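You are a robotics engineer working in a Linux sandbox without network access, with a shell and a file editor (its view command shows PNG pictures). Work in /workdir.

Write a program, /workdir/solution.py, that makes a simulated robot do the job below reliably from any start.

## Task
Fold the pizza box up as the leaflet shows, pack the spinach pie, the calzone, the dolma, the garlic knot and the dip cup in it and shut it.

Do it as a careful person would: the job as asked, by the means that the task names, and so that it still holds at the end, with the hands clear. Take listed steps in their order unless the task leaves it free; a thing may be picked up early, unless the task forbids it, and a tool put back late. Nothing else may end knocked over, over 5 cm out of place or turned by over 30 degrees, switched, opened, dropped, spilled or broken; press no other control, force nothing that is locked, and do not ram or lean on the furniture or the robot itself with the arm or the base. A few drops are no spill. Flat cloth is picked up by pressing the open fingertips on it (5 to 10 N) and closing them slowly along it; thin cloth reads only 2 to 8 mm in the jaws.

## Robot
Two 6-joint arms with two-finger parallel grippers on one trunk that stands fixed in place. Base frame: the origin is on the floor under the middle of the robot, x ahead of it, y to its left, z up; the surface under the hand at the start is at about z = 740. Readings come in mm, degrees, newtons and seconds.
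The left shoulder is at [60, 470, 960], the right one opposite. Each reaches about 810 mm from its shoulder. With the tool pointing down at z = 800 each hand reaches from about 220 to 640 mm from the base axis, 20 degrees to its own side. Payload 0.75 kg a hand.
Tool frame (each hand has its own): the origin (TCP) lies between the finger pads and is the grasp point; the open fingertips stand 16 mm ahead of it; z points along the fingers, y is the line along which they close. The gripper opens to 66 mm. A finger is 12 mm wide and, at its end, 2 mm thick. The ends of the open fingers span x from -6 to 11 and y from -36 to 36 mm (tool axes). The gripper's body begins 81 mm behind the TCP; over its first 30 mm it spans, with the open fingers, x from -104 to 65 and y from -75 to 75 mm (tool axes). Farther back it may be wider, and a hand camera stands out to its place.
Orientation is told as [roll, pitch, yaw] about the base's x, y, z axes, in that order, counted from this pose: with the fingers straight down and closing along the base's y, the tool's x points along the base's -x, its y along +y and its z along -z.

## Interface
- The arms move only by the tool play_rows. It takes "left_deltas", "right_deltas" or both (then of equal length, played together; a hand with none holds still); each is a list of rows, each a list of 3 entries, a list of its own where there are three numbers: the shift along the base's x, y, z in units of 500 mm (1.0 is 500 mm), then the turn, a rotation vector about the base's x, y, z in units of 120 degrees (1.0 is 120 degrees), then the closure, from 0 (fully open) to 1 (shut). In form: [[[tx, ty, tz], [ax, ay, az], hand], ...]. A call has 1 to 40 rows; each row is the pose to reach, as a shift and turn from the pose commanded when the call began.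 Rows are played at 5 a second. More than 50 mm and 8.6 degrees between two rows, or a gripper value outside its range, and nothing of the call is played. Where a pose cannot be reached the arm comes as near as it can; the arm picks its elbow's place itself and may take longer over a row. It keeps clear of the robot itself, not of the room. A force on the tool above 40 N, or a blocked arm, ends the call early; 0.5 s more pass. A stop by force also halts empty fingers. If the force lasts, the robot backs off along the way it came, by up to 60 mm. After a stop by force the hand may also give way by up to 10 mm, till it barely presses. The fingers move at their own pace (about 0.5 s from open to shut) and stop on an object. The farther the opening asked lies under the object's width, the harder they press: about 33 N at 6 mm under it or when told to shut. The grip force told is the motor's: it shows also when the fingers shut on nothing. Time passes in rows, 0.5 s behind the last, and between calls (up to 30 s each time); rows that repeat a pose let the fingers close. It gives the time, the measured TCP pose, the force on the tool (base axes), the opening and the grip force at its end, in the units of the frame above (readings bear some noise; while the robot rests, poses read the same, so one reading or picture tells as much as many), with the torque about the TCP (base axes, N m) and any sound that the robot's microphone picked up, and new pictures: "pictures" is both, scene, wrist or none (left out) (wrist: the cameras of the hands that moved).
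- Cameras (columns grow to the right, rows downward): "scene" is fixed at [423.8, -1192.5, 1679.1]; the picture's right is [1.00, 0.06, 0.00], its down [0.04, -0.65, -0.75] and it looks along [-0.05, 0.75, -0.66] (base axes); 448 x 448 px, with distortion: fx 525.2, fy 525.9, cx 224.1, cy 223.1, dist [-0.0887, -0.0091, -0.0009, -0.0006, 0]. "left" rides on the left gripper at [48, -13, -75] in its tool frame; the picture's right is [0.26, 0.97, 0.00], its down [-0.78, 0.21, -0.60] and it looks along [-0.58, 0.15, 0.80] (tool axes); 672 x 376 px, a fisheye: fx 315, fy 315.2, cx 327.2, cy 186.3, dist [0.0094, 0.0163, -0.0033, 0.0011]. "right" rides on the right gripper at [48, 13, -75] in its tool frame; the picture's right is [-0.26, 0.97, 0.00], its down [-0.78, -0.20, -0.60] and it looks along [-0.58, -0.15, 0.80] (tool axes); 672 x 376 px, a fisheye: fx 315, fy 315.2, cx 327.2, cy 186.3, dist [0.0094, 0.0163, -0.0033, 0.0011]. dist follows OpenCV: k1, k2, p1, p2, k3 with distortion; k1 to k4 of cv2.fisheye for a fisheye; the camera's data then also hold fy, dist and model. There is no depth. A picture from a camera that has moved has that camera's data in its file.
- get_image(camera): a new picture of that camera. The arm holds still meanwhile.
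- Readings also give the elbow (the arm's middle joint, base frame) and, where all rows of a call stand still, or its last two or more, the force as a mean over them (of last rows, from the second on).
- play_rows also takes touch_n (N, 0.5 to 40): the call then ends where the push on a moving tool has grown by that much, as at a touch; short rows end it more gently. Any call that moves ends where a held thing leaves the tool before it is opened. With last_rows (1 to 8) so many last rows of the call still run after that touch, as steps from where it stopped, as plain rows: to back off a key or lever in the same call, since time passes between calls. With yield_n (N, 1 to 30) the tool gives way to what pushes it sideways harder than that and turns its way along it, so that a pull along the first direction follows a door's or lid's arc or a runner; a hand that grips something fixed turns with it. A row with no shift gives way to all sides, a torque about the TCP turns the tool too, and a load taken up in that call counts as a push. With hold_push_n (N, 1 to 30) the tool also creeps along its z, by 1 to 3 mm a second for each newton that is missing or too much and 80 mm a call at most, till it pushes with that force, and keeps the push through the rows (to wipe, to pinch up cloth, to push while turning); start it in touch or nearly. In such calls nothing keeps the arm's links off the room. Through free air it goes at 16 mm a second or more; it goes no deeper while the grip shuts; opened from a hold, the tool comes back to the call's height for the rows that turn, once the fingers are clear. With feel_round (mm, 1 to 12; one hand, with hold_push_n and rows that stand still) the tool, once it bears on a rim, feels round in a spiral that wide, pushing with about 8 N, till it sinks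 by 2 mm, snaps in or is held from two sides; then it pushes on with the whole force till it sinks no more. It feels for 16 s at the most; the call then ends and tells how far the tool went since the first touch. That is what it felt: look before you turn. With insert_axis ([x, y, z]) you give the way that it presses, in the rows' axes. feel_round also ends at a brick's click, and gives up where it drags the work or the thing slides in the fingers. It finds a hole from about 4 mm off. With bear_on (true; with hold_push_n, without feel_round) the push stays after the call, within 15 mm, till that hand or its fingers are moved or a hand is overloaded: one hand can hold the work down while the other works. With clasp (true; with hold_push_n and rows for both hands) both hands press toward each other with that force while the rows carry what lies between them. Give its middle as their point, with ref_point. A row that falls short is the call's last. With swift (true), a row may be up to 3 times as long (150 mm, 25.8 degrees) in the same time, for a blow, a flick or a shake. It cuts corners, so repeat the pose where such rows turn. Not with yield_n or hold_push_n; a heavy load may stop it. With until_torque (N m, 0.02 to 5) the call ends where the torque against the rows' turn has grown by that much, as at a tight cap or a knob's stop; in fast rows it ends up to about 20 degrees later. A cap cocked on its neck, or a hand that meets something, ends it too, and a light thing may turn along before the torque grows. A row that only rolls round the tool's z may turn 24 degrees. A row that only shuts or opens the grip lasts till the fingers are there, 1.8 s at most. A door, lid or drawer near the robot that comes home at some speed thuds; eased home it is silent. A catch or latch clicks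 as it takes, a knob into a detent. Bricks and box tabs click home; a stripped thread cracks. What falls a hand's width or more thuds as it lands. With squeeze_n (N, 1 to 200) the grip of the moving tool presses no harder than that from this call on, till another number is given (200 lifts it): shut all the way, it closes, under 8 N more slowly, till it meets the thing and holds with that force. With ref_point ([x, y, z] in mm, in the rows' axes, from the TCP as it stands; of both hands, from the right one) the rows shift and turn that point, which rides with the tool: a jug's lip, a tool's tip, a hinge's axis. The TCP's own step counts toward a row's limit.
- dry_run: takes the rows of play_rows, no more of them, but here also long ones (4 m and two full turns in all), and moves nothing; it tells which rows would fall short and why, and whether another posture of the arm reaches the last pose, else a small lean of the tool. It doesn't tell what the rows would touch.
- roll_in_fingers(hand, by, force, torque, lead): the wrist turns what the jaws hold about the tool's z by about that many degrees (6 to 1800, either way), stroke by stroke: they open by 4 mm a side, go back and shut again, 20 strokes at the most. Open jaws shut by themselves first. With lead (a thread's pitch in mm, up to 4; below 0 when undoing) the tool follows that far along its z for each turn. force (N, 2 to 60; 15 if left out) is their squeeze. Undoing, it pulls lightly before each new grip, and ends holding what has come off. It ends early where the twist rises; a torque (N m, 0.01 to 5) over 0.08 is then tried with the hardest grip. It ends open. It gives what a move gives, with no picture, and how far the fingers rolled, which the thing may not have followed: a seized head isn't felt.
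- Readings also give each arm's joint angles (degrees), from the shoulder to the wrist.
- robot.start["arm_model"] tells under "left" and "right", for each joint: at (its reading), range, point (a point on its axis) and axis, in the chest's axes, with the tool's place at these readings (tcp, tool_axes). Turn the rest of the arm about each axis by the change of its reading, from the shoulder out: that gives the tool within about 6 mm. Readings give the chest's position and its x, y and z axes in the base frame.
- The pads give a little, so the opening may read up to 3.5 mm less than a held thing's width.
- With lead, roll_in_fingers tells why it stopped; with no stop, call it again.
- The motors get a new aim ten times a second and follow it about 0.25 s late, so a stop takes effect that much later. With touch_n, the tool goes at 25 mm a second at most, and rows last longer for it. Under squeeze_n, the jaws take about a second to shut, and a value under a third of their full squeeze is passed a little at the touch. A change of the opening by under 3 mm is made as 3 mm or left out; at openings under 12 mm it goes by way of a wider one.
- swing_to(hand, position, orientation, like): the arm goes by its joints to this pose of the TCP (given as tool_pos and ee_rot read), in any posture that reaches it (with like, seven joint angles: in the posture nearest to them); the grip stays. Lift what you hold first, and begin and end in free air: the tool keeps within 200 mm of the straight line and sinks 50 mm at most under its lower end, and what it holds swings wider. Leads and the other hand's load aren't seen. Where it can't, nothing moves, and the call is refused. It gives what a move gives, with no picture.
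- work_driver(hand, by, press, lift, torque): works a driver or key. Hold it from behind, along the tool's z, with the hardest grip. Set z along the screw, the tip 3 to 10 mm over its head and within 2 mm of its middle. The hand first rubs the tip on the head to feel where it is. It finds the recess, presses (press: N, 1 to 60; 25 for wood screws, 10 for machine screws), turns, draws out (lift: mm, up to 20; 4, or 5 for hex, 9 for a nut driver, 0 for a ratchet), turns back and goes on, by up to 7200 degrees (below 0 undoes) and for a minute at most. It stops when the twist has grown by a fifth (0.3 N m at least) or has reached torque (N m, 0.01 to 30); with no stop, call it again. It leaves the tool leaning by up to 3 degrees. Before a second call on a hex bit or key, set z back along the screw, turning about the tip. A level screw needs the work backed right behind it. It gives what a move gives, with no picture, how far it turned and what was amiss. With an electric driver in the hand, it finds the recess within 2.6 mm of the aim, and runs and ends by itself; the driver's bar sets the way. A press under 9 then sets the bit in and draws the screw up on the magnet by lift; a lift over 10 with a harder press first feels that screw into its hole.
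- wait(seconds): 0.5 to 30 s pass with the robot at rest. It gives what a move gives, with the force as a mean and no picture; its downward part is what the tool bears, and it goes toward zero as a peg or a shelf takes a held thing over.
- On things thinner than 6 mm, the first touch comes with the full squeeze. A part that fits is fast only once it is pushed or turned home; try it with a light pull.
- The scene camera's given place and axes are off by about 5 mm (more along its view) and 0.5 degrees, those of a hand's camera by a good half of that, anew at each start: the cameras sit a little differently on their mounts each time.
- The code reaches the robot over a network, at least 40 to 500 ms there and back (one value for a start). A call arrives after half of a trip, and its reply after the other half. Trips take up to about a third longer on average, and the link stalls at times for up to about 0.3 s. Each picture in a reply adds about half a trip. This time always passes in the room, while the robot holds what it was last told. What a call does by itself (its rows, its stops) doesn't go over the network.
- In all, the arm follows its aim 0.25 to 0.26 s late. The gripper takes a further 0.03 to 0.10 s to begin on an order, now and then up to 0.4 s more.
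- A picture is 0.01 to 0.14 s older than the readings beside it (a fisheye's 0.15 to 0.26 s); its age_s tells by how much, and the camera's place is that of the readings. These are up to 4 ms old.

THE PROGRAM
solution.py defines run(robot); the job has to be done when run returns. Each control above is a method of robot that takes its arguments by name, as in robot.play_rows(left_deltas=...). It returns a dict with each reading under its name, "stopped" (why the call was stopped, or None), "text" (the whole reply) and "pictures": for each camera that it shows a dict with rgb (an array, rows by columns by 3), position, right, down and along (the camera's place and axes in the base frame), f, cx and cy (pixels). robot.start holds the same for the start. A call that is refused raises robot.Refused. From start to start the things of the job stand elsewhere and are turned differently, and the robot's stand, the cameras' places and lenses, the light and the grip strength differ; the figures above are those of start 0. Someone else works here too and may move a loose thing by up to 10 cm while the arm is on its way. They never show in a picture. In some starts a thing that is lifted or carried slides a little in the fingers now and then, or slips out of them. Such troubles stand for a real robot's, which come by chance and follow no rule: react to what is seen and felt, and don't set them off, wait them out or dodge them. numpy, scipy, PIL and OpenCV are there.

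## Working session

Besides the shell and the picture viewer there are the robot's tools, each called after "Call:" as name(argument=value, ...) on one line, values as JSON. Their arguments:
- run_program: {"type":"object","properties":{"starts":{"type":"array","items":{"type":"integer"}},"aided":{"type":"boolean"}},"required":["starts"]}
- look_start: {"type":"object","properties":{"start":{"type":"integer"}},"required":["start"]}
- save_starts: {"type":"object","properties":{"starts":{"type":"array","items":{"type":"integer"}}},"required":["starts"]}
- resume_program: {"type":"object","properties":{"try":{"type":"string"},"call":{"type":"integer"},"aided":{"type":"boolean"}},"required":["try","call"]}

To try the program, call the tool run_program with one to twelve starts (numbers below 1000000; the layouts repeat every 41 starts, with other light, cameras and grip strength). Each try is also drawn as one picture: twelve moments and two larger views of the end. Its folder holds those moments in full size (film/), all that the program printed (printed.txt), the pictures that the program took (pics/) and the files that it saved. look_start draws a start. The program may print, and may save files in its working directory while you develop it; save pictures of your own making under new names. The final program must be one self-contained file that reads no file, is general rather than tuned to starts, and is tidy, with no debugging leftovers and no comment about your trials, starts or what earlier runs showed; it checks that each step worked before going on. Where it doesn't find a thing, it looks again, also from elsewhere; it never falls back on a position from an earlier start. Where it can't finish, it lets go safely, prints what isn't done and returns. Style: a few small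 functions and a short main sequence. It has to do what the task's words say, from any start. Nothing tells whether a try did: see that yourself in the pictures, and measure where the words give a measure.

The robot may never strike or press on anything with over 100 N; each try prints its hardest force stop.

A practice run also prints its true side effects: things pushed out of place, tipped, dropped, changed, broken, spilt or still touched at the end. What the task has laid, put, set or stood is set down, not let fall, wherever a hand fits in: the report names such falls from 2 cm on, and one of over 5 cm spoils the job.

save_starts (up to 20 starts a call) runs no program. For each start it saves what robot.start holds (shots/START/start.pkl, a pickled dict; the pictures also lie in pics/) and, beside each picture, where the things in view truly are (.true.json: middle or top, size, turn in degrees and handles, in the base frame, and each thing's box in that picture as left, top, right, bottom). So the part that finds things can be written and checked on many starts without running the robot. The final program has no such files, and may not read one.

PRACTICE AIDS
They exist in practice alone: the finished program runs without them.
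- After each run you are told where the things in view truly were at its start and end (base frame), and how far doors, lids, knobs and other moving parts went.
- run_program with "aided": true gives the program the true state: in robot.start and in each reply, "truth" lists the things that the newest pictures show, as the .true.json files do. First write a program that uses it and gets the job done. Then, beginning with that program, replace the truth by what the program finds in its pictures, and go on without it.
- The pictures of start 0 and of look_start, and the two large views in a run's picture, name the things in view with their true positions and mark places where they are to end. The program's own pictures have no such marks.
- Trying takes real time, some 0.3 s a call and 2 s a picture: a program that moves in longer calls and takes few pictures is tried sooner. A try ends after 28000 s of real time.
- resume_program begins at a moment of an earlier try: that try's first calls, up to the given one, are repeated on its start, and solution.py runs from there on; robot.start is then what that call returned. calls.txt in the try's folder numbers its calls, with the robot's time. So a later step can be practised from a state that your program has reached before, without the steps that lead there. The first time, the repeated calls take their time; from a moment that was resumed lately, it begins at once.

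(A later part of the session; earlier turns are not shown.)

```bash
cd /workdir && cat src/g_job.py src/h_room.py src/k_shut.py src/e_food.py
```

```text
# ---------------------------------------------------------------- looking

# Poses from which the front hand looks, as (x, y, z, yaw, lean toward x, lean toward y); the rear one mirrors them.
ASIDE = (330, 420, 240, 0, 25, 0)
SURVEY = ((340, 170, 240, 0, 25, 0), (420, 200, 220, -150, -15, 0), (400, 330, 220, -90, 0, -15),
          (380, 300, 220, 70, 0, 15), ASIDE)
SURVEY_AGAIN = ((300, 300, 240, 30, 15, 0), (440, 420, 220, -120, -10, -10), (430, 460, 220, 20, 10, 10), ASIDE)
# These are counted from the middle of the blank.
MIDDLE = -80 * Y
LOOKOUT = (0, 250, 170, -90, 0, -10)
CLOSE = ((-60, 200, 90, 0, -10, 25), (20, 140, 110, 30, -30, 10), (0, 110, 100, 90, 0, 25), (0, 50, 120, -90, 0, 35),
         (40, 170, 110, -160, 10, 10), (90, 200, 100, -90, 10, 15), (-80, 210, 100, -60, -20, 10), LOOKOUT)
INSIDE = ((0, 60, 160, -90, 0, 35), LOOKOUT)
ASKEW = ((-70, 170, 170, -50, 0, 10), (60, 200, 170, -130, 0, 0), LOOKOUT)
WIDE, NARROW = (45, 35, 25, 16, 10, 6, 4, 3, 3), (20, 14, 9, 6, 4, 3, 3)    # how far edges are sought, round by round


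class Job:
    """The robot, and what it knows of the box, the foods and the table."""

    def __init__(self, robot, reply, mirror):
        self.robot = robot
        self.arms = self.front, self.rear = Arm(1, mirror, reply), Arm(-1, mirror, reply)
        self.scene, self.mirror = Tripod(mirror), mirror
        self.gauge = Gauge([*self.arms, self.scene])
        self.box, self.foods = Box(), {}
        self.ground, self.edge = MAP[..., 0] > 150, 0
        self.backdrop = Backdrop(self.ground)
        self.bent = {}    # how far each crease has been bent at the most
        self.felt = set()    # creases that the fingers know to be folded
        self.measured, self.clicks = False, 0
        self.fallen = set()    # foods that have slipped from the fingers and were not set down since
        self.drawn = set()    # foods that have been drawn aside to make room for a grip
        self.barred = []    # grips that an arm has fallen short of, as (food, arm, the tool's axes)

    @property
    def table(self):
        return Hands(self)

    @property
    def hands(self):
        return Hands(self, self.box.frame())

    def stand(self, hands, arm, pose, about=NONE, **options):
        x, y, z, yaw, lean_x, lean_y = pose
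        tip, R = about + [x, arm.side * y, z], hand(arm.side * yaw, lean_x, arm.side * lean_y)
        for limit in range(650, 340, -15):
            if hands.is_clear(way := hands.held_back(arm, tip, R, limit)):
                break
        return hands.travel(arm, way._replace(opening=OPEN), height=self.box.height() + 36, **options)

    def pictures(self, poses, about_box=False):
        """Views of both hands from these poses, and the scene camera's."""
        hands, about = (self.hands, MIDDLE) if about_box else (self.table, NONE)
        order = sorted(self.arms, key=lambda arm: arm.force[2] < -1)
        if len(poses) > 1:
            for arm in order:
                self.stand(hands, arm, poses[-1], about)
        views = [View(self.stand(hands, arm, pose, about, hold=2, pictures='wrist')['pictures'][arm.name], arm)
                 for arm in order for pose in poses]
        return views + [self.scene_view()]

    def scene_view(self):
        return View(self.robot.get_image(camera='scene')['pictures']['scene'], self.scene)

    def confirm_box(self):
        if misfit(self.box, [self.scene_view()]) > .04:
            raise Trouble('the box has been moved')

    def contents(self):
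        return {name: pose for name, pose in self.foods.items() if in_box(self.box, name, pose, 15)}

    def move_box(self, box):
        """Take over a new state of the box; the foods in it have gone along."""
        (before, Q), (origin, R), turned = self.box.frame(), box.frame(), box.pose[2] - self.box.pose[2]
        for name, (x, y, yaw) in self.contents().items():
            self.foods[name] = np.r_[(origin + R @ Q.T @ ([x, y, 0] - before))[:2], yaw + turned]
        self.box = box

    def fit_box(self, views, changed=(), yaws=(), learn=False):
        """Fit the box to the views, after a search over these yaws if any; tells whether it fits well."""
        box = deepcopy(self.box)
        if len(yaws):
            box.pose = search(box, views, yaws)
        for name in [name for name in changed if name not in self.felt]:
            scan_crease(box, name, views)
        doubt = {name: 8 if name in changed else 2 if abs(angle) > 3 else .2 for name, angle in box.angle.items()}
        if 'inner wall' in self.felt:
            doubt.update({'wall top': .2, 'inner wall': .2})
        support, knowledge = self.gauge.fit(box, views, doubt, WIDE if len(yaws) else NARROW)
        if support.sum() < 35 * len(views) or misfit(box, views) > .02:
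            return False
        self.move_box(box)
        if learn:
            self.gauge.learn(*knowledge)
        return True

    def locate(self, changed=(), poses=(LOOKOUT,), learn=False):
        """Find where the box lies now and how the named creases stand."""
        for poses, about_box in ((poses, True), (ASKEW, True), (SURVEY, False)):
            views = self.pictures(poses, about_box)
            around = self.box.pose[2] + np.arange(-40, 41, 4)
            if (self.fit_box(views, changed, learn=learn) or self.fit_box(views, changed, around, learn)
                    or self.fit_box(views, [name for name in CREASES if name not in self.felt], around)):
                break
        else:
            raise Trouble('the box is not to be seen')
        if gone := [name for name, pose in self.foods.items() if is_gone(name, pose, views)]:
            self.seek_foods(gone)

    def seek_foods(self, names, views=()):
        """Find the named foods, in these views or else in new ones."""
        missing, views = set(names), list(views)
        known = {name: pose for name, pose in self.contents().items() if name not in names}
        for poses in ([()] if views else []) + [SURVEY, SURVEY_AGAIN]:
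            views = (self.pictures(poses) if poses else []) + views
            if poses is SURVEY and self.felt:
                views += self.pictures(INSIDE, about_box=True)
            for name, (pose, score) in find_foods(views, self.box, known, self.ground).items():
                hard_to_see = name in self.fallen or poses is SURVEY_AGAIN or in_box(self.box, name, pose, 20)
                if score > (FAINT if name in missing and hard_to_see else LIKE):
                    self.foods[name] = pose
                    missing.discard(name)
            if not missing:
                return
        raise Trouble('not to be seen: ' + ', '.join(missing))

    def chart_ground(self, views):
        """Note where the table top shows, or lies under the blank or a food, and where its near edge is."""
        ground = charted(self.box.faces() + [footprint(*food) for food in self.foods.items()])
        ground[sum(sample(view.table, view.project(MAP)) for view in views) > .9] = 1
        ground = cv2.morphologyEx(ground, cv2.MORPH_OPEN, np.ones((3, 3)))
        ground = cv2.morphologyEx(ground, cv2.MORPH_CLOSE, np.ones((11, 11)), borderValue=0) > 0
        self.edge = np.median(MAP[ground.argmax(0), 0, 0][abs(MAP[0, :, 1]) < 450])
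        self.ground = ground & (MAP[..., 0] >= self.edge)
        self.backdrop = Backdrop(self.ground)


def survey(robot, reply, mirror=1):
    """Look over the table: find the blank and the foods, and take the measure of arms and cameras."""
    job, views = Job(robot, reply, mirror), []
    for poses in (SURVEY, SURVEY_AGAIN):
        views += job.pictures(poses)
        if poses is SURVEY:
            for arm in job.arms:
                job.gauge.sight_fingers([view for view in views if view.carrier is arm])
        if job.fit_box(views, yaws=range(-180, 180, 5), learn=True):
            break
    else:
        raise Trouble('the blank is not to be seen')
    if abs(job.box.pose[2]) > 90 and mirror > 0:
        return survey(robot, robot.wait(seconds=.5), -1)
    job.seek_foods(KINDS, views)
    job.chart_ground(views)
    return job


# ---------------------------------------------------------------- room for the hand

PLATFORM_X, PLATFORM_Z = 184, 114    # the robot's own stand reaches this far over the table
PEDESTAL = 122    # the radius kept free round each arm's foot
BANDS = (6, 27, 53, PLATFORM_Z, 170)    # heights from which on the room is charted


def hand_points(way):
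    """Points on the fingers, on the underside of the gripper's body and on the wrist."""
    fingers = [(2.5 + x * (6 + back / 10), s * (way.opening / 2 + y * min(2 + .47 * back, 22)), 16 - back)
               for back in range(0, 97, 6) for x in (-1, 0, 1) for y in (0, .33, .67, 1) for s in (1, -1)]
    slabs = ((-28, 28), 75, -81.), ((-104, 70), 30, -81.), ((40, 70), 30, -65.), ((-35, 35), 35, -200.)
    body = [grid(np.linspace(*xs, 9), np.linspace(-y, y, 9), z).reshape(-1, 3) for xs, y, z in slabs]
    return way.tip + (np.vstack([fingers, *body]) - TIP) @ way.R.T


class Backdrop:
    """How far points are from what hides the far part of the table. That is taken to lean back like the leaflet."""

    def __init__(self, ground):
        free = np.uint8(ground | (MAP[..., 0] < 500))
        self.map = MAP_STEP * cv2.distanceTransform(free, cv2.DIST_L2, 5).clip(0, 99) - 8

    def around(self, points):
        cells = (points - MAP[0, 0] - .33 * points[:, 2:] * X)[:, :2] / MAP_STEP + .5
        return self.map[tuple(np.int32(np.clip(cells, 0, np.array(self.map.shape) - 1)).T)].min()


class Room:
    """How far points are, sideways, from the box's walls, the foods, the robot's stand and the backdrop."""

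    STEP = 2

    def __init__(self, job, without=None):
        foods = [footprint(name, pose) + 25 * Z for name, pose in job.foods.items() if name != without]
        self.backdrop, self.maps = job.backdrop, []
        for level in BANDS:
            taken = np.zeros(2 * np.array(MAP.shape[:2]), np.uint8)
            taken[:PLATFORM_X // self.STEP] = level < PLATFORM_Z
            for i, j in self.cells(np.array([arm.shoulder for arm in job.arms])).tolist():
                cv2.circle(taken, (j, i), PEDESTAL // self.STEP, 1, -1)
            for outline in job.box.faces() + foods:
                if outline[:, 2].max() > level:
                    cv2.fillPoly(taken, [self.cells(outline)[:, ::-1].copy()], 1)
            self.maps.append(self.STEP * cv2.distanceTransform(1 - taken, cv2.DIST_L2, 5) - 1)
        self.maps = np.array(self.maps)

    def cells(self, points):
        return np.int32(np.clip((points - MAP[0, 0])[:, :2] / self.STEP + .5, 0, np.array(MAP.shape[:2]) * 2 - 1))

    def around(self, points):
        bands = np.searchsorted(BANDS[1:], points[:, 2])
        return min(self.maps[(bands, *self.cells(points).T)].min(), self.backdrop.around(points))


# ---------------------------------------------------------------- shutting

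def toward_back(angle):
    return np.array([0, -cos_sin(angle)[0], cos_sin(angle)[1]])


def on_lid(wall, lid, r):
    """The point of the lid that is r from its crease, at these angles of back wall and lid."""
    return np.array([0, -96.7, 1.5]) + 49 * toward_back(wall) + r * toward_back(wall + lid)


def behind_lid(wall, lid, r, lean, force, forward=0):
    """The shut fingertips against the lid's outer face."""
    normal = toward_back(wall + lid + 90)
    return Way(on_lid(wall, lid, r) - 3 * normal, hand(0, 0, lean), 0, force * normal + forward * Y)


def raise_lid(hands, arm, flap):
    """Lift the lid by its flap till it stays up far enough for the fingers to get under it."""
    def pinch(total, opening):
        c, s = cos_sin(total)
        force = min(total / 14, 1) * (3 * np.array([0, -c, s]) + 1.6 * np.array([0, s, c]))
        tip = on_lid(.5 * total, .5 * total, 183) + 10 * toward_back(total + flap)
        return Way(tip, hand(0, 0, flap - 90 + total), opening, force)

    start, end = pinch(0, 36), pinch(18, 0)._replace(force=NONE)
    hands.travel(arm, start._replace(tip=start.tip - 45 * start.R[:, 2]))
    hands.move(arm, start, step=10)
    hands.move(arm, pinch(0, 0), hold=4, squeeze_n=15)
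    hands.move(arm, *[pinch(total, 0) for total in (10, 20, 30, 40, 52)], hold=1)
    hands.wait(10)
    hands.move(arm, pinch(40, 0), pinch(28, 0), end, *[end._replace(opening=33)] * 3,
               Way(end.tip - 50 * end.R[:, 2], end.R), squeeze_n=200)


def swing_lid_over(hands, arm, holder):
    """Stand the back wall up by pushing close to the lid's crease, then bend the lid over the box."""
    R = hand(0, 0, -48)
    hands.travel(arm, Way([0, -375, 60], R, 0), height=150)
    hands.move(arm, Way([0, -365, 14], R), Way([0, -306, 14], R), step=12)
    hands.move_against(arm, holder, *[behind_lid(*row) for row in (
        (3, 14, 152, -62, 1), (10, 20, 150, -72, 1.5), (22, 26, 150, -74, 1.7), (33, 30, 145, -74, 1.7),
        (33, 30, 60, -74, 2.5), (22, 42, 38, -71, 3.5), (45, 42, 38, -68, 4), (70, 42, 38, -65, 4.5),
        (90, 42, 38, -60, 6))], step=10, hold=1)
    hands.wait(12)
    hands.move_against(arm, holder, *[behind_lid(*row) for row in (
        (90, 52, 70, -55, 4), (90, 60, 95, -50, 3), (90, 64, 112, -48, 2.5), (90, 62, 110, -48, 2))], step=8, hold=1)


def tuck_flap(hands, arm, presser):
    """Push the flap back and let it slide down the fingers, which reach in over the front wall like a shoehorn."""
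    def both(y, z, lean, push, lid, press, forward=0):
        hands.move_both({arm: [Way([0, y, z], hand(0, 0, lean), 0, -push * Y)],
                         presser: [behind_lid(90, lid, 110, -48, press, forward)]}, step=4, hold=1)

    both(122, 80, 25, 0, 70, 2.5)
    both(108, 70, 25, 1, 70, 3)
    both(97, 62, 25, 2.5, 70, 3.5, 1)
    both(87, 55, 24, 3, 70, 4, 1.5)
    both(80, 48, 23, 3, 70, 4, 1.5)
    both(80, 48, 23, 3, 77, 7, 1.5)
    both(80, 48, 30, 2.5, 83, 9, 1)
    both(80, 48, 33, 2, 86, 11, 1)
    both(88, 58, 33, 0, 88, 12, 1)
    both(105, 75, 33, 0, 90, 13, 1)


def press_lid(hands, presser):
    hands.wait(15)
    tip, Q = hands.goal(presser)[:2]
    hands.move(presser, Way(tip, Q), Way(tip + 10 * Z, Q), Way(tip + 40 * Z, Q), Way(tip + [0, -150, 100], Q))


def lid_angle(job):
    return job.box.angle['back wall'] + job.box.angle['lid']


def shut(job):
    bring(job, CENTRAL, ROUGHLY)
    hands, front, rear = job.hands, job.front, job.rear
    grip = Way(np.array([-45, 93.2, 36]), hand(0, -50, 0))
    pinch_wall(job, hands, front, grip)
    hands.move(front, grip._replace(force=-8 * Z), hold=1)
    if lid_angle(job) < 15:
        raise_lid(hands, rear, min(job.box.angle['flap'], 63))
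    job.box.angle.update({'back wall': 90, 'lid': 90, 'flap': 87})
    swing_lid_over(hands, rear, front)
    away = grip.tip - 40 * grip.R[:, 2]
    hands.move(front, grip, *[grip._replace(opening=20)] * 3, Way(away, grip.R), Way(away + 60 * Y, grip.R),
               Way([-40, 220, 110], hand(0, -10, 0)), Way([0, 190, 110], hand(0, 10, 25)),
               Way([0, 150, 100], hand(0, 0, 25), 0))
    tuck_flap(hands, front, rear)
    press_lid(hands, rear)


# ---------------------------------------------------------------- the foods

def ring(a, b, z, y=0):
    return [(a * c, y + b * s, z) for c, s in zip(*cos_sin(np.arange(0, 360, 20)))]


def both_halves(z, *half):
    return [(s * x, y, z) for x, y in half for s in (1, -1)]


# shape: points whose hull shows in that colour, with the jaws closing along y; level: the height at which it
# is gripped, `depth` behind the fingertips; turns: the yaws at which it looks and grips differently.
Kind = namedtuple('Kind', 'colour shape width level depth turns')
PIE = (32, -20), (29, -23), (3, 22)
KINDS = {
    'spinach pie': Kind('dough', both_halves(0, *PIE) + both_halves(17, *PIE) + both_halves(22, (24, -18), (2, 15)),
                        46, 11, 7, range(0, 360, 5)),
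    'calzone': Kind('dough', both_halves(3, (39, -21), (37, -5), (28, 10), (15, 18), (0, 20)) + ring(33, 17, 13, -3)
                    + ring(18, 9, 22, -3), 41, 11, 7, range(0, 360, 5)),
    'dolma': Kind('leaf', both_halves(10, (27, -12), (29, 0), (27, 12)) + both_halves(1, (26, -6), (26, 6))
                  + both_halves(20, (26, -6), (26, 6)), 24, 11, 7, range(0, 180, 5)),
    'garlic knot': Kind('dough', ring(17, 17, 1) + ring(21, 21, 9) + ring(14, 14, 21), 41, 11, 7, [0]),
    'dip cup': Kind('blue', ring(27, 27, 24), 54, 22, 14, [0])}
LIKE, FAINT = .73, .5    # the scores from which a food counts as seen: anywhere; where it is expected or hard to see


def evidence(view, colour, box, known):
    """Per pixel: 1 where a food of that colour shows, -1 where table, card or another food does, else 0.

    What standing panels hide, and the `known` foods of the same colour, are left out.
    """
    own = view.food[colour]
    if colour == 'dough':
        own = own | view.card & (cv2.dilate(view.cover(box.faces()), np.ones((7, 7))) == 0)
    other = (view.table | view.card | np.any(list(view.food.values()), axis=0)) & ~view.glare
    votes = np.where(own, 1., -np.float32(other))
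    standing = [np.maximum(face, [-np.inf, -np.inf, 15]) for face in box.faces() if face[:, 2].max() > 27]
    votes[view.cover(standing) > 0] = 0
    for name, (x, y, yaw) in known.items():
        if KINDS[name].colour == colour:
            hull = cv2.convexHull(np.int32(view.project(np.array(KINDS[name].shape) @ turn(yaw * Z).T + [x, y, 3])))
            cv2.fillConvexPoly(votes, hull, 0)
    return votes


def clearness(view, spot):
    """How much a view tells about a spot: the nearer and the steeper, the more."""
    ray = view.eye - spot
    return (200 * ray[..., 2] / (ray ** 2).sum(-1)) ** 2


def examine(name, views, box, known, spot, radius, step=1.):
    """The pose (x, y, yaw) near a spot at which a food best explains the pictures, and how well (1: fully)."""
    kind, size = KINDS[name], int(56 / step)
    span = step * np.arange(-size - int(radius / step), size + int(radius / step) + 1)
    patch = grid(spot[0] + span, spot[1] + span, kind.level)
    middle = patch[len(span) // 2, len(span) // 2]
    seen = [(sample(evidence(view, kind.colour, box, known), view.project(patch)), view) for view in views]
    seen = [(image, view.eye - middle, clearness(view, middle) * abs(image).mean()) for image, view in seen]
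    seen = sorted(seen, key=lambda s: -s[2])[:3]
    floor, best = .05 * sum(s[2] for s in seen) + 1e-9, (-1, None)
    for yaw in kind.turns:
        shape, sums = np.array(kind.shape) @ turn(yaw * Z).T, 0
        for image, ray, weight in seen:
            flat = shape - (shape[:, 2:] - kind.level) * ray / ray[2]
            inside = np.zeros((2 * size + 1,) * 2, np.uint8)
            cv2.fillConvexPoly(inside, cv2.convexHull(np.int32(8 * (flat[:, 1::-1] / step + size))), 1, shift=3)
            around = (cv2.distanceTransform(1 - inside, cv2.DIST_L2, 3) < 8 / step) - inside
            sums = sums + weight * np.array([cv2.matchTemplate(part, np.float32(mask / mask.sum()), cv2.TM_CCORR)
                                             for mask in (inside, around) for part in (image, abs(image))])
        score = (sums[0] / (sums[1] + floor) - sums[2] / (sums[3] + floor)) / 2
        if score.max() > best[0]:
            i, j = np.mean(np.nonzero(score > score.max() - .01), axis=1)
            best = score.max(), np.array([*(patch[size, size, :2] + step * np.array([i, j])), yaw])
    return best[1], best[0]


def find_foods(views, box, known, ground):
    """For each food but the known ones, its likeliest pose anywhere on the table, and how well that fits."""
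    names, found = [name for name in KINDS if name not in known], {}
    inland = cv2.erode(np.uint8(ground), np.ones((11, 11)))
    for colour in {KINDS[name].colour for name in names}:
        wanted = [name for name in names if KINDS[name].colour == colour]
        plane = MAP + KINDS[wanted[0]].level * Z
        seen = [sample(evidence(view, colour, box, known), view.project(plane)) * clearness(view, plane)
                for view in views]
        share = sum(seen) / (np.abs(seen).sum(0) + .01)
        peaks = (cv2.blur(share, (5, 5)) - cv2.blur(share, (25, 25))) * inland * (cv2.blur(share, (3, 3)) > .2)
        spots = []
        while peaks.max() > .4 and len(spots) < len(wanted) + 4:
            spots.append(MAP[np.unravel_index(peaks.argmax(), peaks.shape)])
            peaks[np.linalg.norm(MAP - spots[-1], axis=-1) < 46] = 0
        fits = [[examine(name, views, box, known, spot, 24, 2.) for spot in spots] for name in wanted]
        scores = np.array([[score for _, score in row] for row in fits]).reshape(len(wanted), len(spots))
        taken = []
        for i, j in sorted(zip(*linear_sum_assignment(scores ** 5, maximize=True)), key=lambda pair: -scores[pair]):
            if all(np.linalg.norm(fits[i][j][0][:2] - place) > 25 for place in taken):
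                found[wanted[i]] = fits[i][j]
                taken.append(fits[i][j][0][:2])
    return found


def footprint(name, pose):
    """A food's outline seen from above."""
    plan = cv2.convexHull(np.float32(KINDS[name].shape)[:, :2].copy())[:, 0]
    return np.c_[plan, np.zeros(len(plan))] @ turn(pose[2] * Z).T + [*pose[:2], 0]


def is_gone(name, pose, views):
    """Whether some picture shows the bare table where a food should be."""
    outline = footprint(name, pose)
    core = .3 * outline.mean(0) + .7 * outline + KINDS[name].level * Z
    return any(view.table[view.cover([core]) > 0].sum() > max(20, .85 * view.cover([core]).sum()) for view in views)


def in_box(box, name, pose, slack=0):
    """Whether a food lies on the part of the floor that is to hold the foods, or within `slack` mm of it."""
    origin, axes = box.frame()
    return (abs((footprint(name, pose) - origin) @ axes + 2 * Y)[:, :2] <= 77 + slack).all()
```

```bash
cd /workdir && cat dev/mk.sh dev/torture.py dev/ts.sh dev/sm.sh dev/fin.py dev/ends.py dev/ed.py; python3 dev/ends.py 083
```

```text
#!/bin/sh
cd /workdir; cat src/[a-y]_*.py dev/wrap.py dev/m.py > solution.py; echo "$1" >> solution.py
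def where(job, name):
    t = job.robot; T = t.truth.get(name)
    return T and ((np.array(T['centre']) * [1, job.mirror, 1] - TABLE - job.box.frame()[0]).round(), T['tilt'])
_do = draw_out
def draw_out(job, name):
    a = where(job, name); _do(job, name); t = job.robot; say(t.n, 'DRAW', a, '->', where(job, name), [(r[k + '_tool_pos'][2] - 756, r[k + '_wrist_force']) for n, _, r in t.t[-2:-1] for k in ('left', 'right') if r[k + '_tool_pos'][2] < 850])
def run(robot):
    t = Tape(robot); t0 = time.time()
    try:
        job, t.n, STAGE[0] = pickle.load(open('/workdir/runs/%s/stage%03d.pkl' % RESUME, 'rb')); job.robot = t; JOB.append(job); job.drawn = set()
        lost = set()
        for k, (name, spot) in enumerate(CASES):
            if name in lost: continue
            job.drawn = set(); DROPS[name] = [spot]; say('#### case', k, name, spot)
            try:
                achieve(job, [s for s in stages()[5] if s.what.endswith(name)], 5)
                say('#### packed', where(job, name))
                if not set_aside(job, name): raise Trouble('cannot take out')
            except Trouble as e:
                say('#### LOST', e, where(job, name)); lost.add(name); job.fallen.discard(name)
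        for stage in stages()[5:globals().get('LAST', 5)]: achieve(job, stage)
    except Trouble as e: say('GAVE UP', e)
    except Exception: say(traceback.format_exc())
    finally:
        say(t.n, 'calls', round(time.time() - t0), 's real'); open('out.txt', 'w').write('\n'.join(OUT) + '\n'); pickle.dump(t.t, open('tape.pkl', 'wb'))
#!/bin/sh
grep -E "####|DROPPED|DRAW|GAVE|PRINT|STOP|Error|File|CARRYFAIL|calls" /workdir/runs/$1_*/out.txt | sed 's/array//g' | awk '/CARRYFAIL/ && last ~ /DROPPED/ {last=$0; next} {last=$0; if ($0 ~ /case/) printf "\n"; printf "%s | ", substr($0,1,150)}' | sed 's/#### //g'
#!/bin/sh
# short summary of a batch: only the unusual lines
python3 - "$@" <<'P'
import glob,re,sys,os
for d in sorted(glob.glob('/workdir/runs/%s_*'%sys.argv[1]),key=lambda d:int(d.split('start')[-1])):
    if not os.path.exists(d+'/out.txt'): print(d,'no out'); continue
    L=open(d+'/out.txt').read().split('\n'); print('##',os.path.basename(d),[l for l in L if 'calls' in l or l[:2]=='MF']); last=None; nfit=0; seen=set()
    for i,l in enumerate(L):
        if ' == ' in l:
            w=l.split('== ')[1]
            if w in seen: print('  ',L[i-1][:130]); print('  AGAIN',l)
            seen.add(w); last=l; nfit=0
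        elif re.search('SLIP|STOP|SHORT|PRINT|GAVE|NOFIT|CARRYFAIL|Error|File',l): print('  ',l[:150],'<',(last or '')[:34])
        elif ' seek ' in l and last: print('  ',L[i-1][:90],'->',l[:90])
        elif ' fit ' in l:
            nfit+=1
            if nfit==5: print('   many fits',last,l[:60])
P
"""last true places of the foods relative to the box, and last crease angles"""
import pickle,glob,sys,numpy as np
FO=['dolma','dip cup','garlic knot','spinach pie','calzone']
for d in sorted(sum([glob.glob('/workdir/runs/%s_*'%r) for r in sys.argv[1:]],[])):
    t=pickle.load(open(d+'/tape.pkl','rb')); T={}; rel={}
    for n,k,r in t:
        for x in r.get('truth',[]): T[x['name']]=x
        for x in r.get('truth',[]):
            if x['name'] in FO and 'pizza box' in T:
                rel[x['name']]=(n,np.int32(np.array(x['centre'])-T['pizza box']['centre']).tolist(),x.get('tilt'))
    print(d[14:],*['%s%s%s'%(k[:3],v[1],'T%s'%v[2] if v[2] else '') for k,v in rel.items()], {k[10:]:round(x['now']) for k,x in T.items() if 'now' in x and k[10:] in('lid','lid flap','back wall','front wall','inner wall')})
import sys,glob,cv2,numpy as np,os
rows=[]
for d in sorted(glob.glob('/workdir/runs/%s_*'%sys.argv[1]),key=lambda d:int(d.split('start')[-1])):
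    P=sorted(glob.glob(d+'/pics/*.png'),key=lambda p:int(os.path.basename(p).split('_')[0]))
    W=[p for p in P if 'scene' not in p]
    # last two wrist pictures: after shutting; the two before them: before shutting
    ims=[cv2.resize(cv2.imread(p),(400,224),interpolation=cv2.INTER_AREA) for p in (W[-4],W[-2])]
    cv2.putText(ims[0],d.split('_')[-1],(5,20),0,.6,(0,0,255),2); rows.append(np.hstack(ims))
if len(rows)%2: rows.append(rows[0]*0)
cv2.imwrite('/workdir/dev/v.png',np.vstack([np.hstack(rows[i:i+2]) for i in range(0,len(rows),2)]))
def sub(f,a,b,n=1):
    f='/workdir/'+(f if '/' in f else 'src/'+f+'.py');s=open(f).read();assert a in s,(f,a);open(f,'w').write(s.replace(a,b) if n==0 else s.replace(a,b,n))
```

View /workdir/dev/v.png

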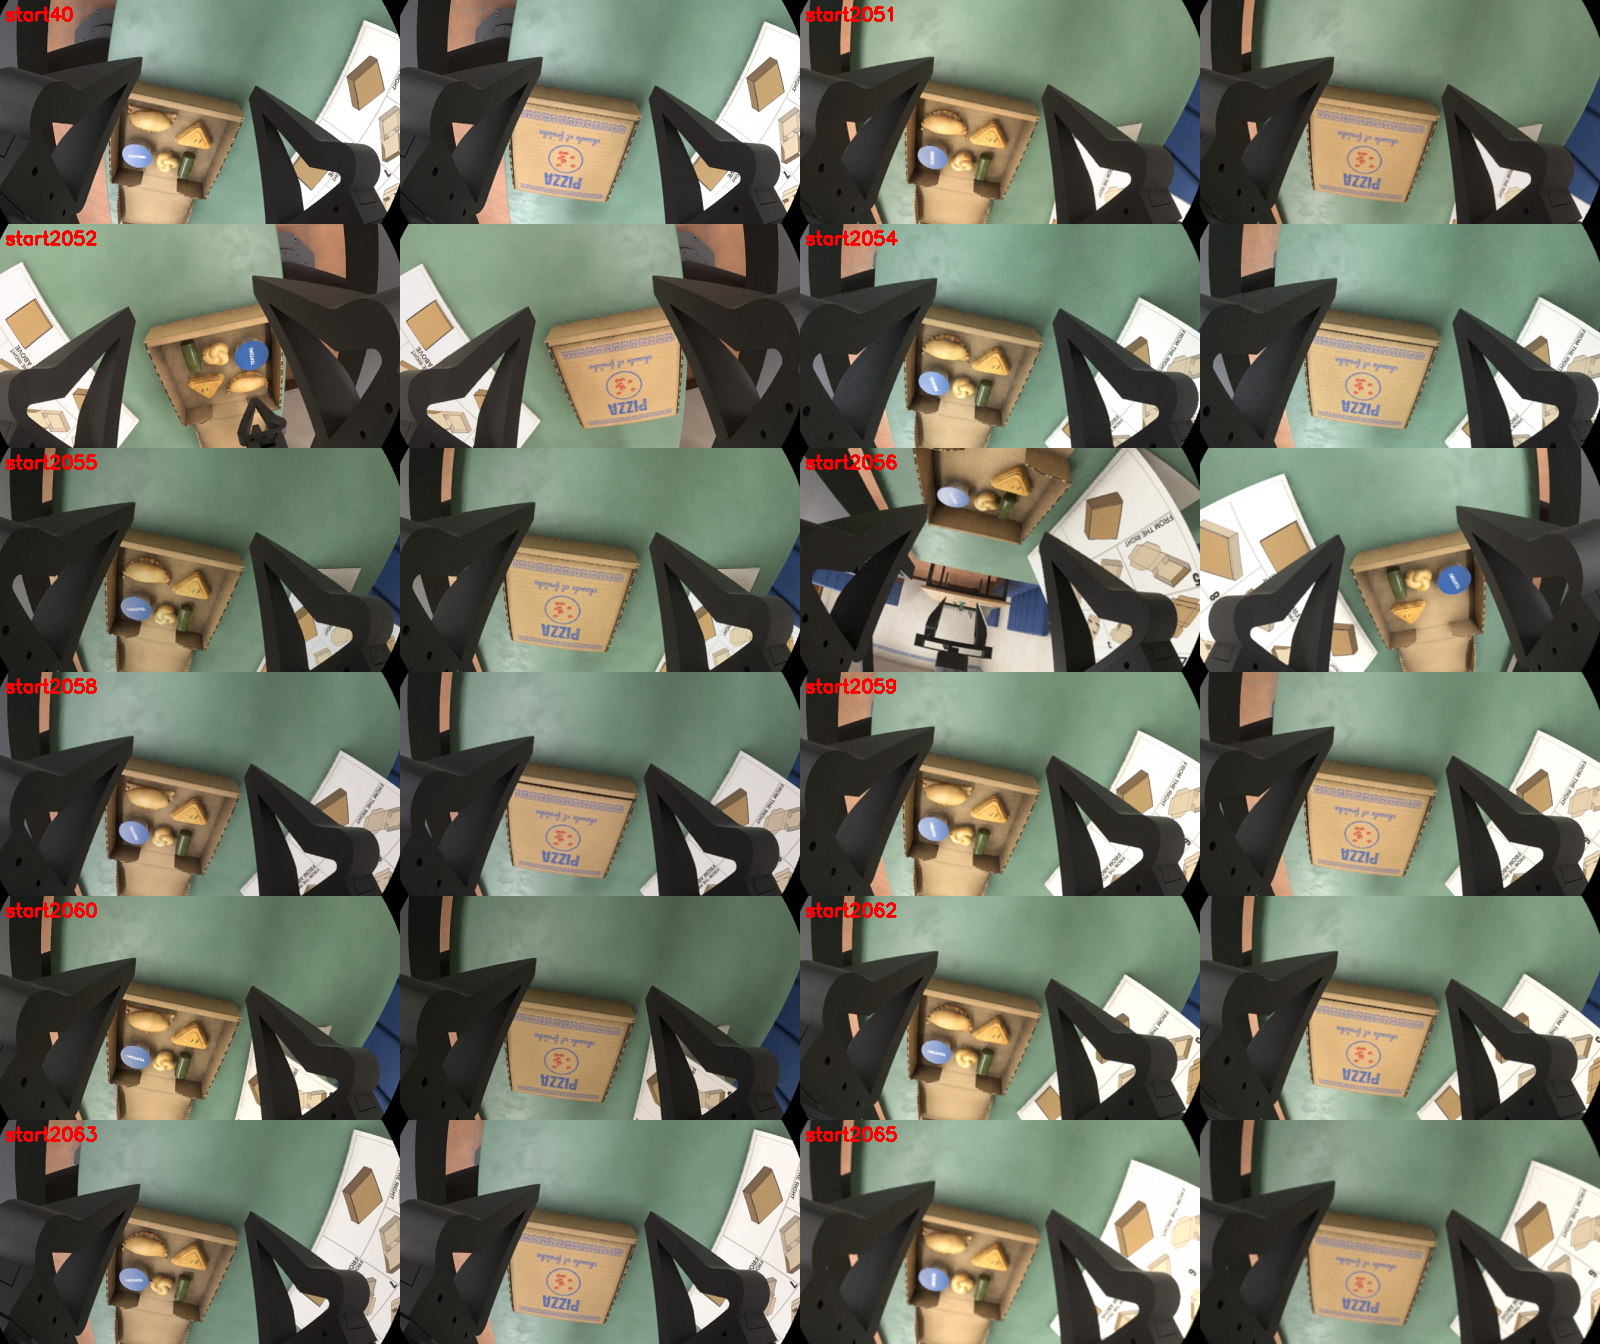

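```bash
cd /workdir && cat dev/wrap.py dev/m.py; cat runs/083_start2056/printed.txt; cat runs/083_start2052/printed.txt; ls runs/083_start2056
```

```text
# ================================================================ DEV WRAPPER
import pickle, sys, types, time, traceback
np.set_printoptions(suppress=True, precision=1, linewidth=200)
OUT = []
def say(*a): OUT.append(' '.join(str(x) for x in a).replace('. ', ' ').replace('  ', ' ').replace('  ', ' '))
_sol = sys.modules['sol'] = types.ModuleType('sol')
for _n, _c in list(globals().items()):
    if isinstance(_c, type) and _c.__module__ == Trouble.__module__ and _c is not Trouble: _c.__module__ = 'sol'; setattr(_sol, _n, _c)
def _pack(p): return dict(p, rgb=cv2.imencode('.png', p['rgb'])[1])
def _unpack(p): return dict(p, rgb=cv2.imdecode(p['rgb'], 1))
def _vget(v): return dict(picture=_pack(v.picture), carrier=v.carrier, q=v.q, mount=v.mount, slip=v.slip, eye=v.eye, axes=v.axes)
def _vset(v, d): v.__dict__.update(d); v.picture = _unpack(v.picture); v.classify()
View.__getstate__ = _vget; View.__setstate__ = _vset
class Tape:
    def __init__(s, robot, n=0): s.r = robot; s.start = robot.start; s.n = n; s.t = []; s.Refused = robot.Refused; s.truth = {}; s.see(robot.start)
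    def see(s, r):
        s.fresh = {t['name']: t for t in r.get('truth', [])}; s.truth.update(s.fresh)
    def __reduce__(s): return (list, ())
    def __getattr__(s, n):
        def f(**k):
            r = getattr(s.r, n)(**k); s.n += 1; s.see(r)
            s.t.append((s.n, n, {a: b for a, b in r.items() if a != 'pictures'}))
            if r.get('stopped'): say(s.n, 'STOP', r['stopped'][:110])
            for l in r['text'].split('\n'):
                if 'out of reach' in l or 'short' in l: say(s.n, 'SHORT', l[:200])
            return r
        return f
RESUME = None
def truthbox(T, m=1):
    A = []; B = []
    if 'pizza box' in T: A.append(0j); B.append(complex(*T['pizza box']['centre'][:2]))
    for k, v in {'front wall': 96.6j, 'back wall': -96.7j, 'left side': 91.5, 'right side': -91.5}.items():
        if 'pizza box ' + k in T: A.append(v); B.append(complex(*T['pizza box ' + k]['pivot'][:2]))
    if len(A) < 2: return None
    A = np.array(A); B = np.array(B); z = ((B - B.mean()) * np.conj(A - A.mean())).sum(); z /= abs(z); c = B.mean() - z * A.mean()
    yaw = np.degrees(np.angle(z)); b = Box(c.real, m * c.imag, yaw if m > 0 else (360 - yaw) % 360 - 180)
    for n in CREASES:
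        k = n.replace('far', 'left' if m > 0 else 'right').replace('near', 'right' if m > 0 else 'left').replace('wing', 'lid wing').replace('flap', 'lid flap')
        b.angle[n] = T.get('pizza box ' + k, {}).get('now', np.nan)
    return b
def abbr(n): return ''.join(w[0] for w in n.split()) if ' ' in n and n not in ('far wing', 'near wing') else {'far wing': 'Fwg', 'near wing': 'Nwg'}.get(n, n)
def spy(owner, name, after):
    f = getattr(owner, name) if owner else globals()[name]
    def g(*a, **k):
        r = f(*a, **k); after(r, *a, **k); return r
    setattr(owner, name, g) if owner else globals().__setitem__(name, g)
def _pics(job, *a, **k): job.robot.truth = {}; return _p(job, *a, **k)
_p = Job.pictures; Job.pictures = _pics
def _fit(job, views, changed=(), yaws=(), learn=False):
    t = job.robot; pickle.dump((job, views, changed, yaws, t.truth), open('fit%03d.pkl' % t.n, 'wb')) if not len(yaws) or not job.foods else 0
    r = _f(job, views, changed, yaws, learn); tb = truthbox(t.truth, job.mirror); b = job.box
    say(t.n, 'fit' if r else 'NOFIT', *Q, b.pose.round(), (b.pose - tb.pose).round(1) if tb else '',
        *['%s=%.0f/%.0f' % (abbr(n), a, tb.angle[n] if tb else np.nan) for n, a in b.angle.items() if n in changed or tb and abs(a - tb.angle[n]) > 4])
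    return r
_f = Job.fit_box; Job.fit_box = _fit
JOB = []; Q = [0, 0]
spy(Gauge, 'fit', lambda r, g, box, views, *a: Q.__setitem__(slice(0, 2), [int(r[0].sum()), '%.3f' % misfit(box, views)]))
spy(Job, '__init__', lambda r, job, *a: JOB.append(job))
def _close(r, name, views, box, known, spot, radius, step=1.):
    if step != 1: return
    job = JOB[-1]; t = job.robot; pose, score = r; T = t.fresh.get(name)
    pickle.dump((job, name, views, spot, t.truth), open('food%03d.pkl' % t.n, 'wb'))
    say(t.n, 'see', name[:5], pose.round(), '%.2f' % score, 'd=%.0f' % np.linalg.norm(pose[:2] - spot[:2]), T and (pose[:2] - np.array(T['centre'][:2]) * [1, job.mirror]).round(), T and (T['tilt'] or ''))
spy(None, 'examine', _close)
def _seek(views, box, known, ground):
    t = JOB[-1].robot; pickle.dump((JOB[-1], views, t.truth), open('seek%03d.pkl' % t.n, 'wb')); return _ff(views, box, known, ground)
_ff = find_foods; find_foods = _seek
spy(None, 'carry', lambda r, job, name, plan: say(job.robot.n, 'carry' if r else 'CARRYFAIL', name[:5], plan.arm.name[0], 'cost %.0f' % plan.cost, plan.target.pose.round(), 'w', plan.arm.width))
spy(Job, 'seek_foods', lambda r, job, names, *a: say(job.robot.n, 'seek', *[(n[:4], *map(int, job.foods[n])) for n in names]))
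spy(Crease, 'slipped', lambda r, c, *a: r and say(c.hands.robot.n, 'SLIP', c.hands.miss(c.worker).round()))
spy(Hands, 'anchor', lambda r, h, a: say(h.robot.n, 'anchor', a.name, h.miss(a).round()))
_mf = misfit
def misfit(box, views):
    r = _mf(box, views)
    if len(views) == 1: MF.append(round(r, 3))
    return r
MF = []
TRACE = ()
_mb = Hands.move_both
def _traced(hands, plans, **k):
    if not any(f.name in TRACE for f in traceback.extract_stack()) or any(f.name in ('travel', 'locate') for f in traceback.extract_stack()): r = _mb(hands, plans, **k); _mv(r, hands, plans); return r
    ways = list(zip(*plans.values())); heard = ''
    for i, w in enumerate(ways):
        r = _mb(hands, {a: [x] for a, x in zip(plans, w)}, **dict(k, pictures=CAMS, hold=k.get('hold', 0) if i == len(ways) - 1 else 0)); _mv(r, hands, plans)
    return r
CAMS = 'scene'
def _mv(r, hands, plans, **k):
    t = hands.robot
    for a in plans: LOG.append('%d %s %s e%s F%s w%.1f %s' % (t.n, 'FK'[a.side < 0], hands.goal(a).tip.round(), hands.miss(a).round(1), hands.goal(a).force.round(), a.width, r.get('heard') or ''))
    tb = t.fresh and [(abbr(n[10:]), round(x['now'])) for n, x in t.fresh.items() if abs(x.get('now', 0)) > 2]
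    if tb:
        B, L = t.truth.get('pizza box'), t.fresh.get('pizza box lid'); w = ''
        if B and L: w = 'W=%.0f' % np.degrees(np.arctan2(L['pivot'][2] - B['centre'][2], np.hypot(*(np.array(L['pivot']) - B['centre'])[:2]) - 96.7))
        LOG.append('      ' + ' '.join('%s=%d' % x for x in sorted(tb)) + ' ' + w + ' ' + str([t.fresh.get('pizza box', {}).get(k, '') for k in ('centre', 'tilt')]))
LOG = []; Hands.move_both = _traced
STAGE = [0]
def _att(job, step):
    t = job.robot; pickle.dump((job, t.n, STAGE[0]), open('stage%03d.pkl' % t.n, 'wb')); say(t.n, '==', step.what); _a(job, step)
_a = attempt; attempt = _att
DROPS = {}; NOW = [None]
_c = carry
def carry(job, name, plan):
    NOW[0] = name if STAGE[0] == 5 else None
    return _c(job, name, plan)
_tr = Hands.travel
def _travel(hands, arm, way, *on, height=85, **k):
    if k.get('carrying') and DROPS.get(NOW[0]):
        x, y = DROPS[NOW[0]].pop(0); job = JOB[-1]
        _tr(hands, arm, way._replace(tip=np.r_[riding(job.box.pose, [x, y, 0])[:2], way.tip[2]]), height=height, **k)
        hands.move(arm, hands.goal(arm)._replace(opening=arm.width + 7), hold=2)
        hands.move(arm, hands.goal(arm)._replace(opening=0), hold=6)
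        t = job.robot; T = t.fresh.get(NOW[0]); say(t.n, 'DROPPED', NOW[0], T and ((np.array(T['centre']) * [1, job.mirror, 1] - TABLE - job.box.frame()[0]).round(), T['tilt'], T['yaw']))
        raise Trouble('test drop')
    return _tr(hands, arm, way, *on, height=height, **k)
Hands.travel = _travel
def print(*a): say('PRINT', *a)
def run(robot):
    t = Tape(robot); first = 0; t0 = time.time()
    try:
        if RESUME:
            job, t.n, first = pickle.load(open('/workdir/runs/%s/stage%03d.pkl' % RESUME, 'rb')); job.robot = t; JOB.append(job); job.backdrop = Backdrop(job.ground); job.drawn = set()
        else: job = survey(t, t.start)
        say('edge', job.edge)
        for STAGE[0], stage in list(enumerate(stages()))[first:globals().get('LAST')]:
            achieve(job, stage, globals().get('TRIES', 5))
        for arm in job.arms: job.stand(job.table, arm, ASIDE)
        say('DONE')
    except Trouble as e: say('GAVE UP', e)
    except Exception: say(traceback.format_exc())
    finally:
        say('MF', len(MF), *sorted(MF)[-4:]); say(t.n, 'calls', round(time.time() - t0), 's real')
        open('out.txt', 'w').write('\n'.join(OUT) + '\n'); open('log.txt', 'w').write('\n'.join(LOG).replace('. ', ' ').replace('  ', ' ').replace('  ', ' ') + '\n'); pickle.dump(t.t, open('tape.pkl', 'wb'))
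Stopped: could not pack the calzone in 5 tries.
Not done: pack the calzone, shut the lid
roll the front wall in: stopped in row 1 (left hand): the force on the tool passed its limit at 40 N (the readings are from after the stop); the commanded pose is now the measured one
calls.txt
film
film.png
pics
printed.txt
solution.py
```

```bash
cd /workdir && cat runs/083_start2058/printed.txt; grep -n -i -B2 -A1 "stop" runs/083_start2058/calls.txt | cut -c1-170 | head -20; grep -n -i -B3 -A1 "stop" runs/083_start2052/calls.txt | cut -c1-170 | head; cat dev/hf.py; grep -l "40 N" runs/0[78]*/printed.txt runs/0[78]*/out.txt 2>/dev/null
```

```text
bring the blank within reach: stopped in row 4 (left hand): the force on the tool passed its limit at 40 N (the readings are from after the stop); the commanded pose is now the measured one
fold the near side up: stopped in row 5 (left hand): the force on the tool passed its limit at 40 N (the readings are from after the stop); the commanded pose is now the measured one
import pickle,glob,sys,re,numpy as np,collections
np.set_printoptions(suppress=True,precision=0,linewidth=200)
R=collections.defaultdict(list)
for run in sys.argv[1:]:
  for d in sorted(glob.glob('/workdir/runs/%s_*'%run)):
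    T=pickle.load(open(d+'/tape.pkl','rb')); L=[l for l in open(d+'/out.txt') if ' == ' in l]
    S=[(int(l.split()[0]),l.split('== ')[1].strip()) for l in L]+[(10**6,'')]
    m=int(d.split('start')[-1])%41 in (2,6,21)
    for (a,w),(b,_) in zip(S,S[1:]):
        for role,side in (('front','right' if m else 'left'),('rear','left' if m else 'right')):
            F=[(np.linalg.norm(r[side+'_wrist_force']),n-a) for n,k,r in T if a<n<=b and side+'_wrist_force' in r]
            if F: R[w,role].append(max(F)[0])
for k,v in R.items():
    if max(v)>24: print(k,len(v),np.percentile(v,[0,25,50,75,90,100]))
runs/083_start2052/printed.txt
runs/083_start2058/printed.txt
runs/070_start15/out.txt
runs/070_start2/out.txt
runs/071_start24/out.txt
runs/071_start26/out.txt
runs/074_start35/out.txt
```

```bash
cd /workdir && python3 dev/hf.py 074 080; grep -B2 -h "40 N" runs/07[14]*/out.txt | cut -c1-120; head -30 runs/083_start2058/calls.txt | cut -c1-120 | tail -5; wc -l runs/083_start2058/calls.txt
```

```text
('bring the blank within reach', 'front') 18 [16. 17. 18. 20. 22. 24.]
('fold the near side up', 'front') 19 [19. 22. 23. 24. 24. 25.]
('fold the near side up', 'rear') 19 [26. 28. 29. 30. 30. 32.]
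('fold the far side up', 'rear') 18 [28. 28. 29. 30. 31. 33.]
('fold the near back ear in', 'rear') 18 [20. 22. 23. 24. 26. 27.]
('fold the far back ear in', 'rear') 18 [21. 21. 22. 24. 24. 25.]
('fold the near front ear in', 'rear') 18 [19. 20. 21. 22. 23. 25.]
('fold the far front ear in', 'rear') 18 [20. 21. 22. 23. 24. 25.]
('roll the front wall in', 'front') 18 [20. 21. 22. 24. 25. 28.]
('roll the front wall in', 'rear') 18 [26. 29. 29. 31. 31. 33.]
('fold the far wing up', 'front') 19 [27. 29. 29. 31. 32. 34.]
('fold the far wing up', 'rear') 19 [20. 24. 25. 25. 25. 26.]
('fold the flap up', 'front') 18 [29. 31. 32. 33. 34. 38.]
('fold the near wing up', 'front') 18 [26. 27. 28. 29. 30. 30.]
('fold the near wing up', 'rear') 18 [20. 21. 21. 23. 23. 24.]
293 fit 501 0.000 [360 143 1.] [ 8.3 -3.2 -0.2] Fwg=97/98
293 == fold the flap up
310 STOP stopped in row 19 (left hand): the force on the tool passed its limit at 40 N (the readings are from after the
PRINT fold the flap up: stopped in row 19 (left hand): the force on the tool passed its limit at 40 N (the readings are 
--
58 carry calzo l cost 45 [496 464 0.] w 49.2
59 see calzo [496 465 0.] 0.91 d=1 [ 6 -3.] 
70 STOP stopped in row 3 (right hand): the force on the tool passed its limit at 40 N (the readings are from after the
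PRINT bring the blank within reach: stopped in row 3 (right hand): the force on the tool passed its limit at 40 N (the r
--
265 fit 560 0.001 [361 142 2.] [ 1.7 -3.3 -0.2] fw=87/89 wt=90/92 iw=90/87
265 == fold the far wing up
282 STOP stopped in row 19 (left hand): the force on the tool passed its limit at 40 N (the readings are from after the
PRINT fold the far wing up: stopped in row 19 (left hand): the force on the tool passed its limit at 40 N (the readings 
26 97.5 s get_image
27 100.6 s play_rows
28 102.6 s play_rows
29 104.7 s play_rows
30 106.4 s play_rows
535 runs/083_start2058/calls.txt
```

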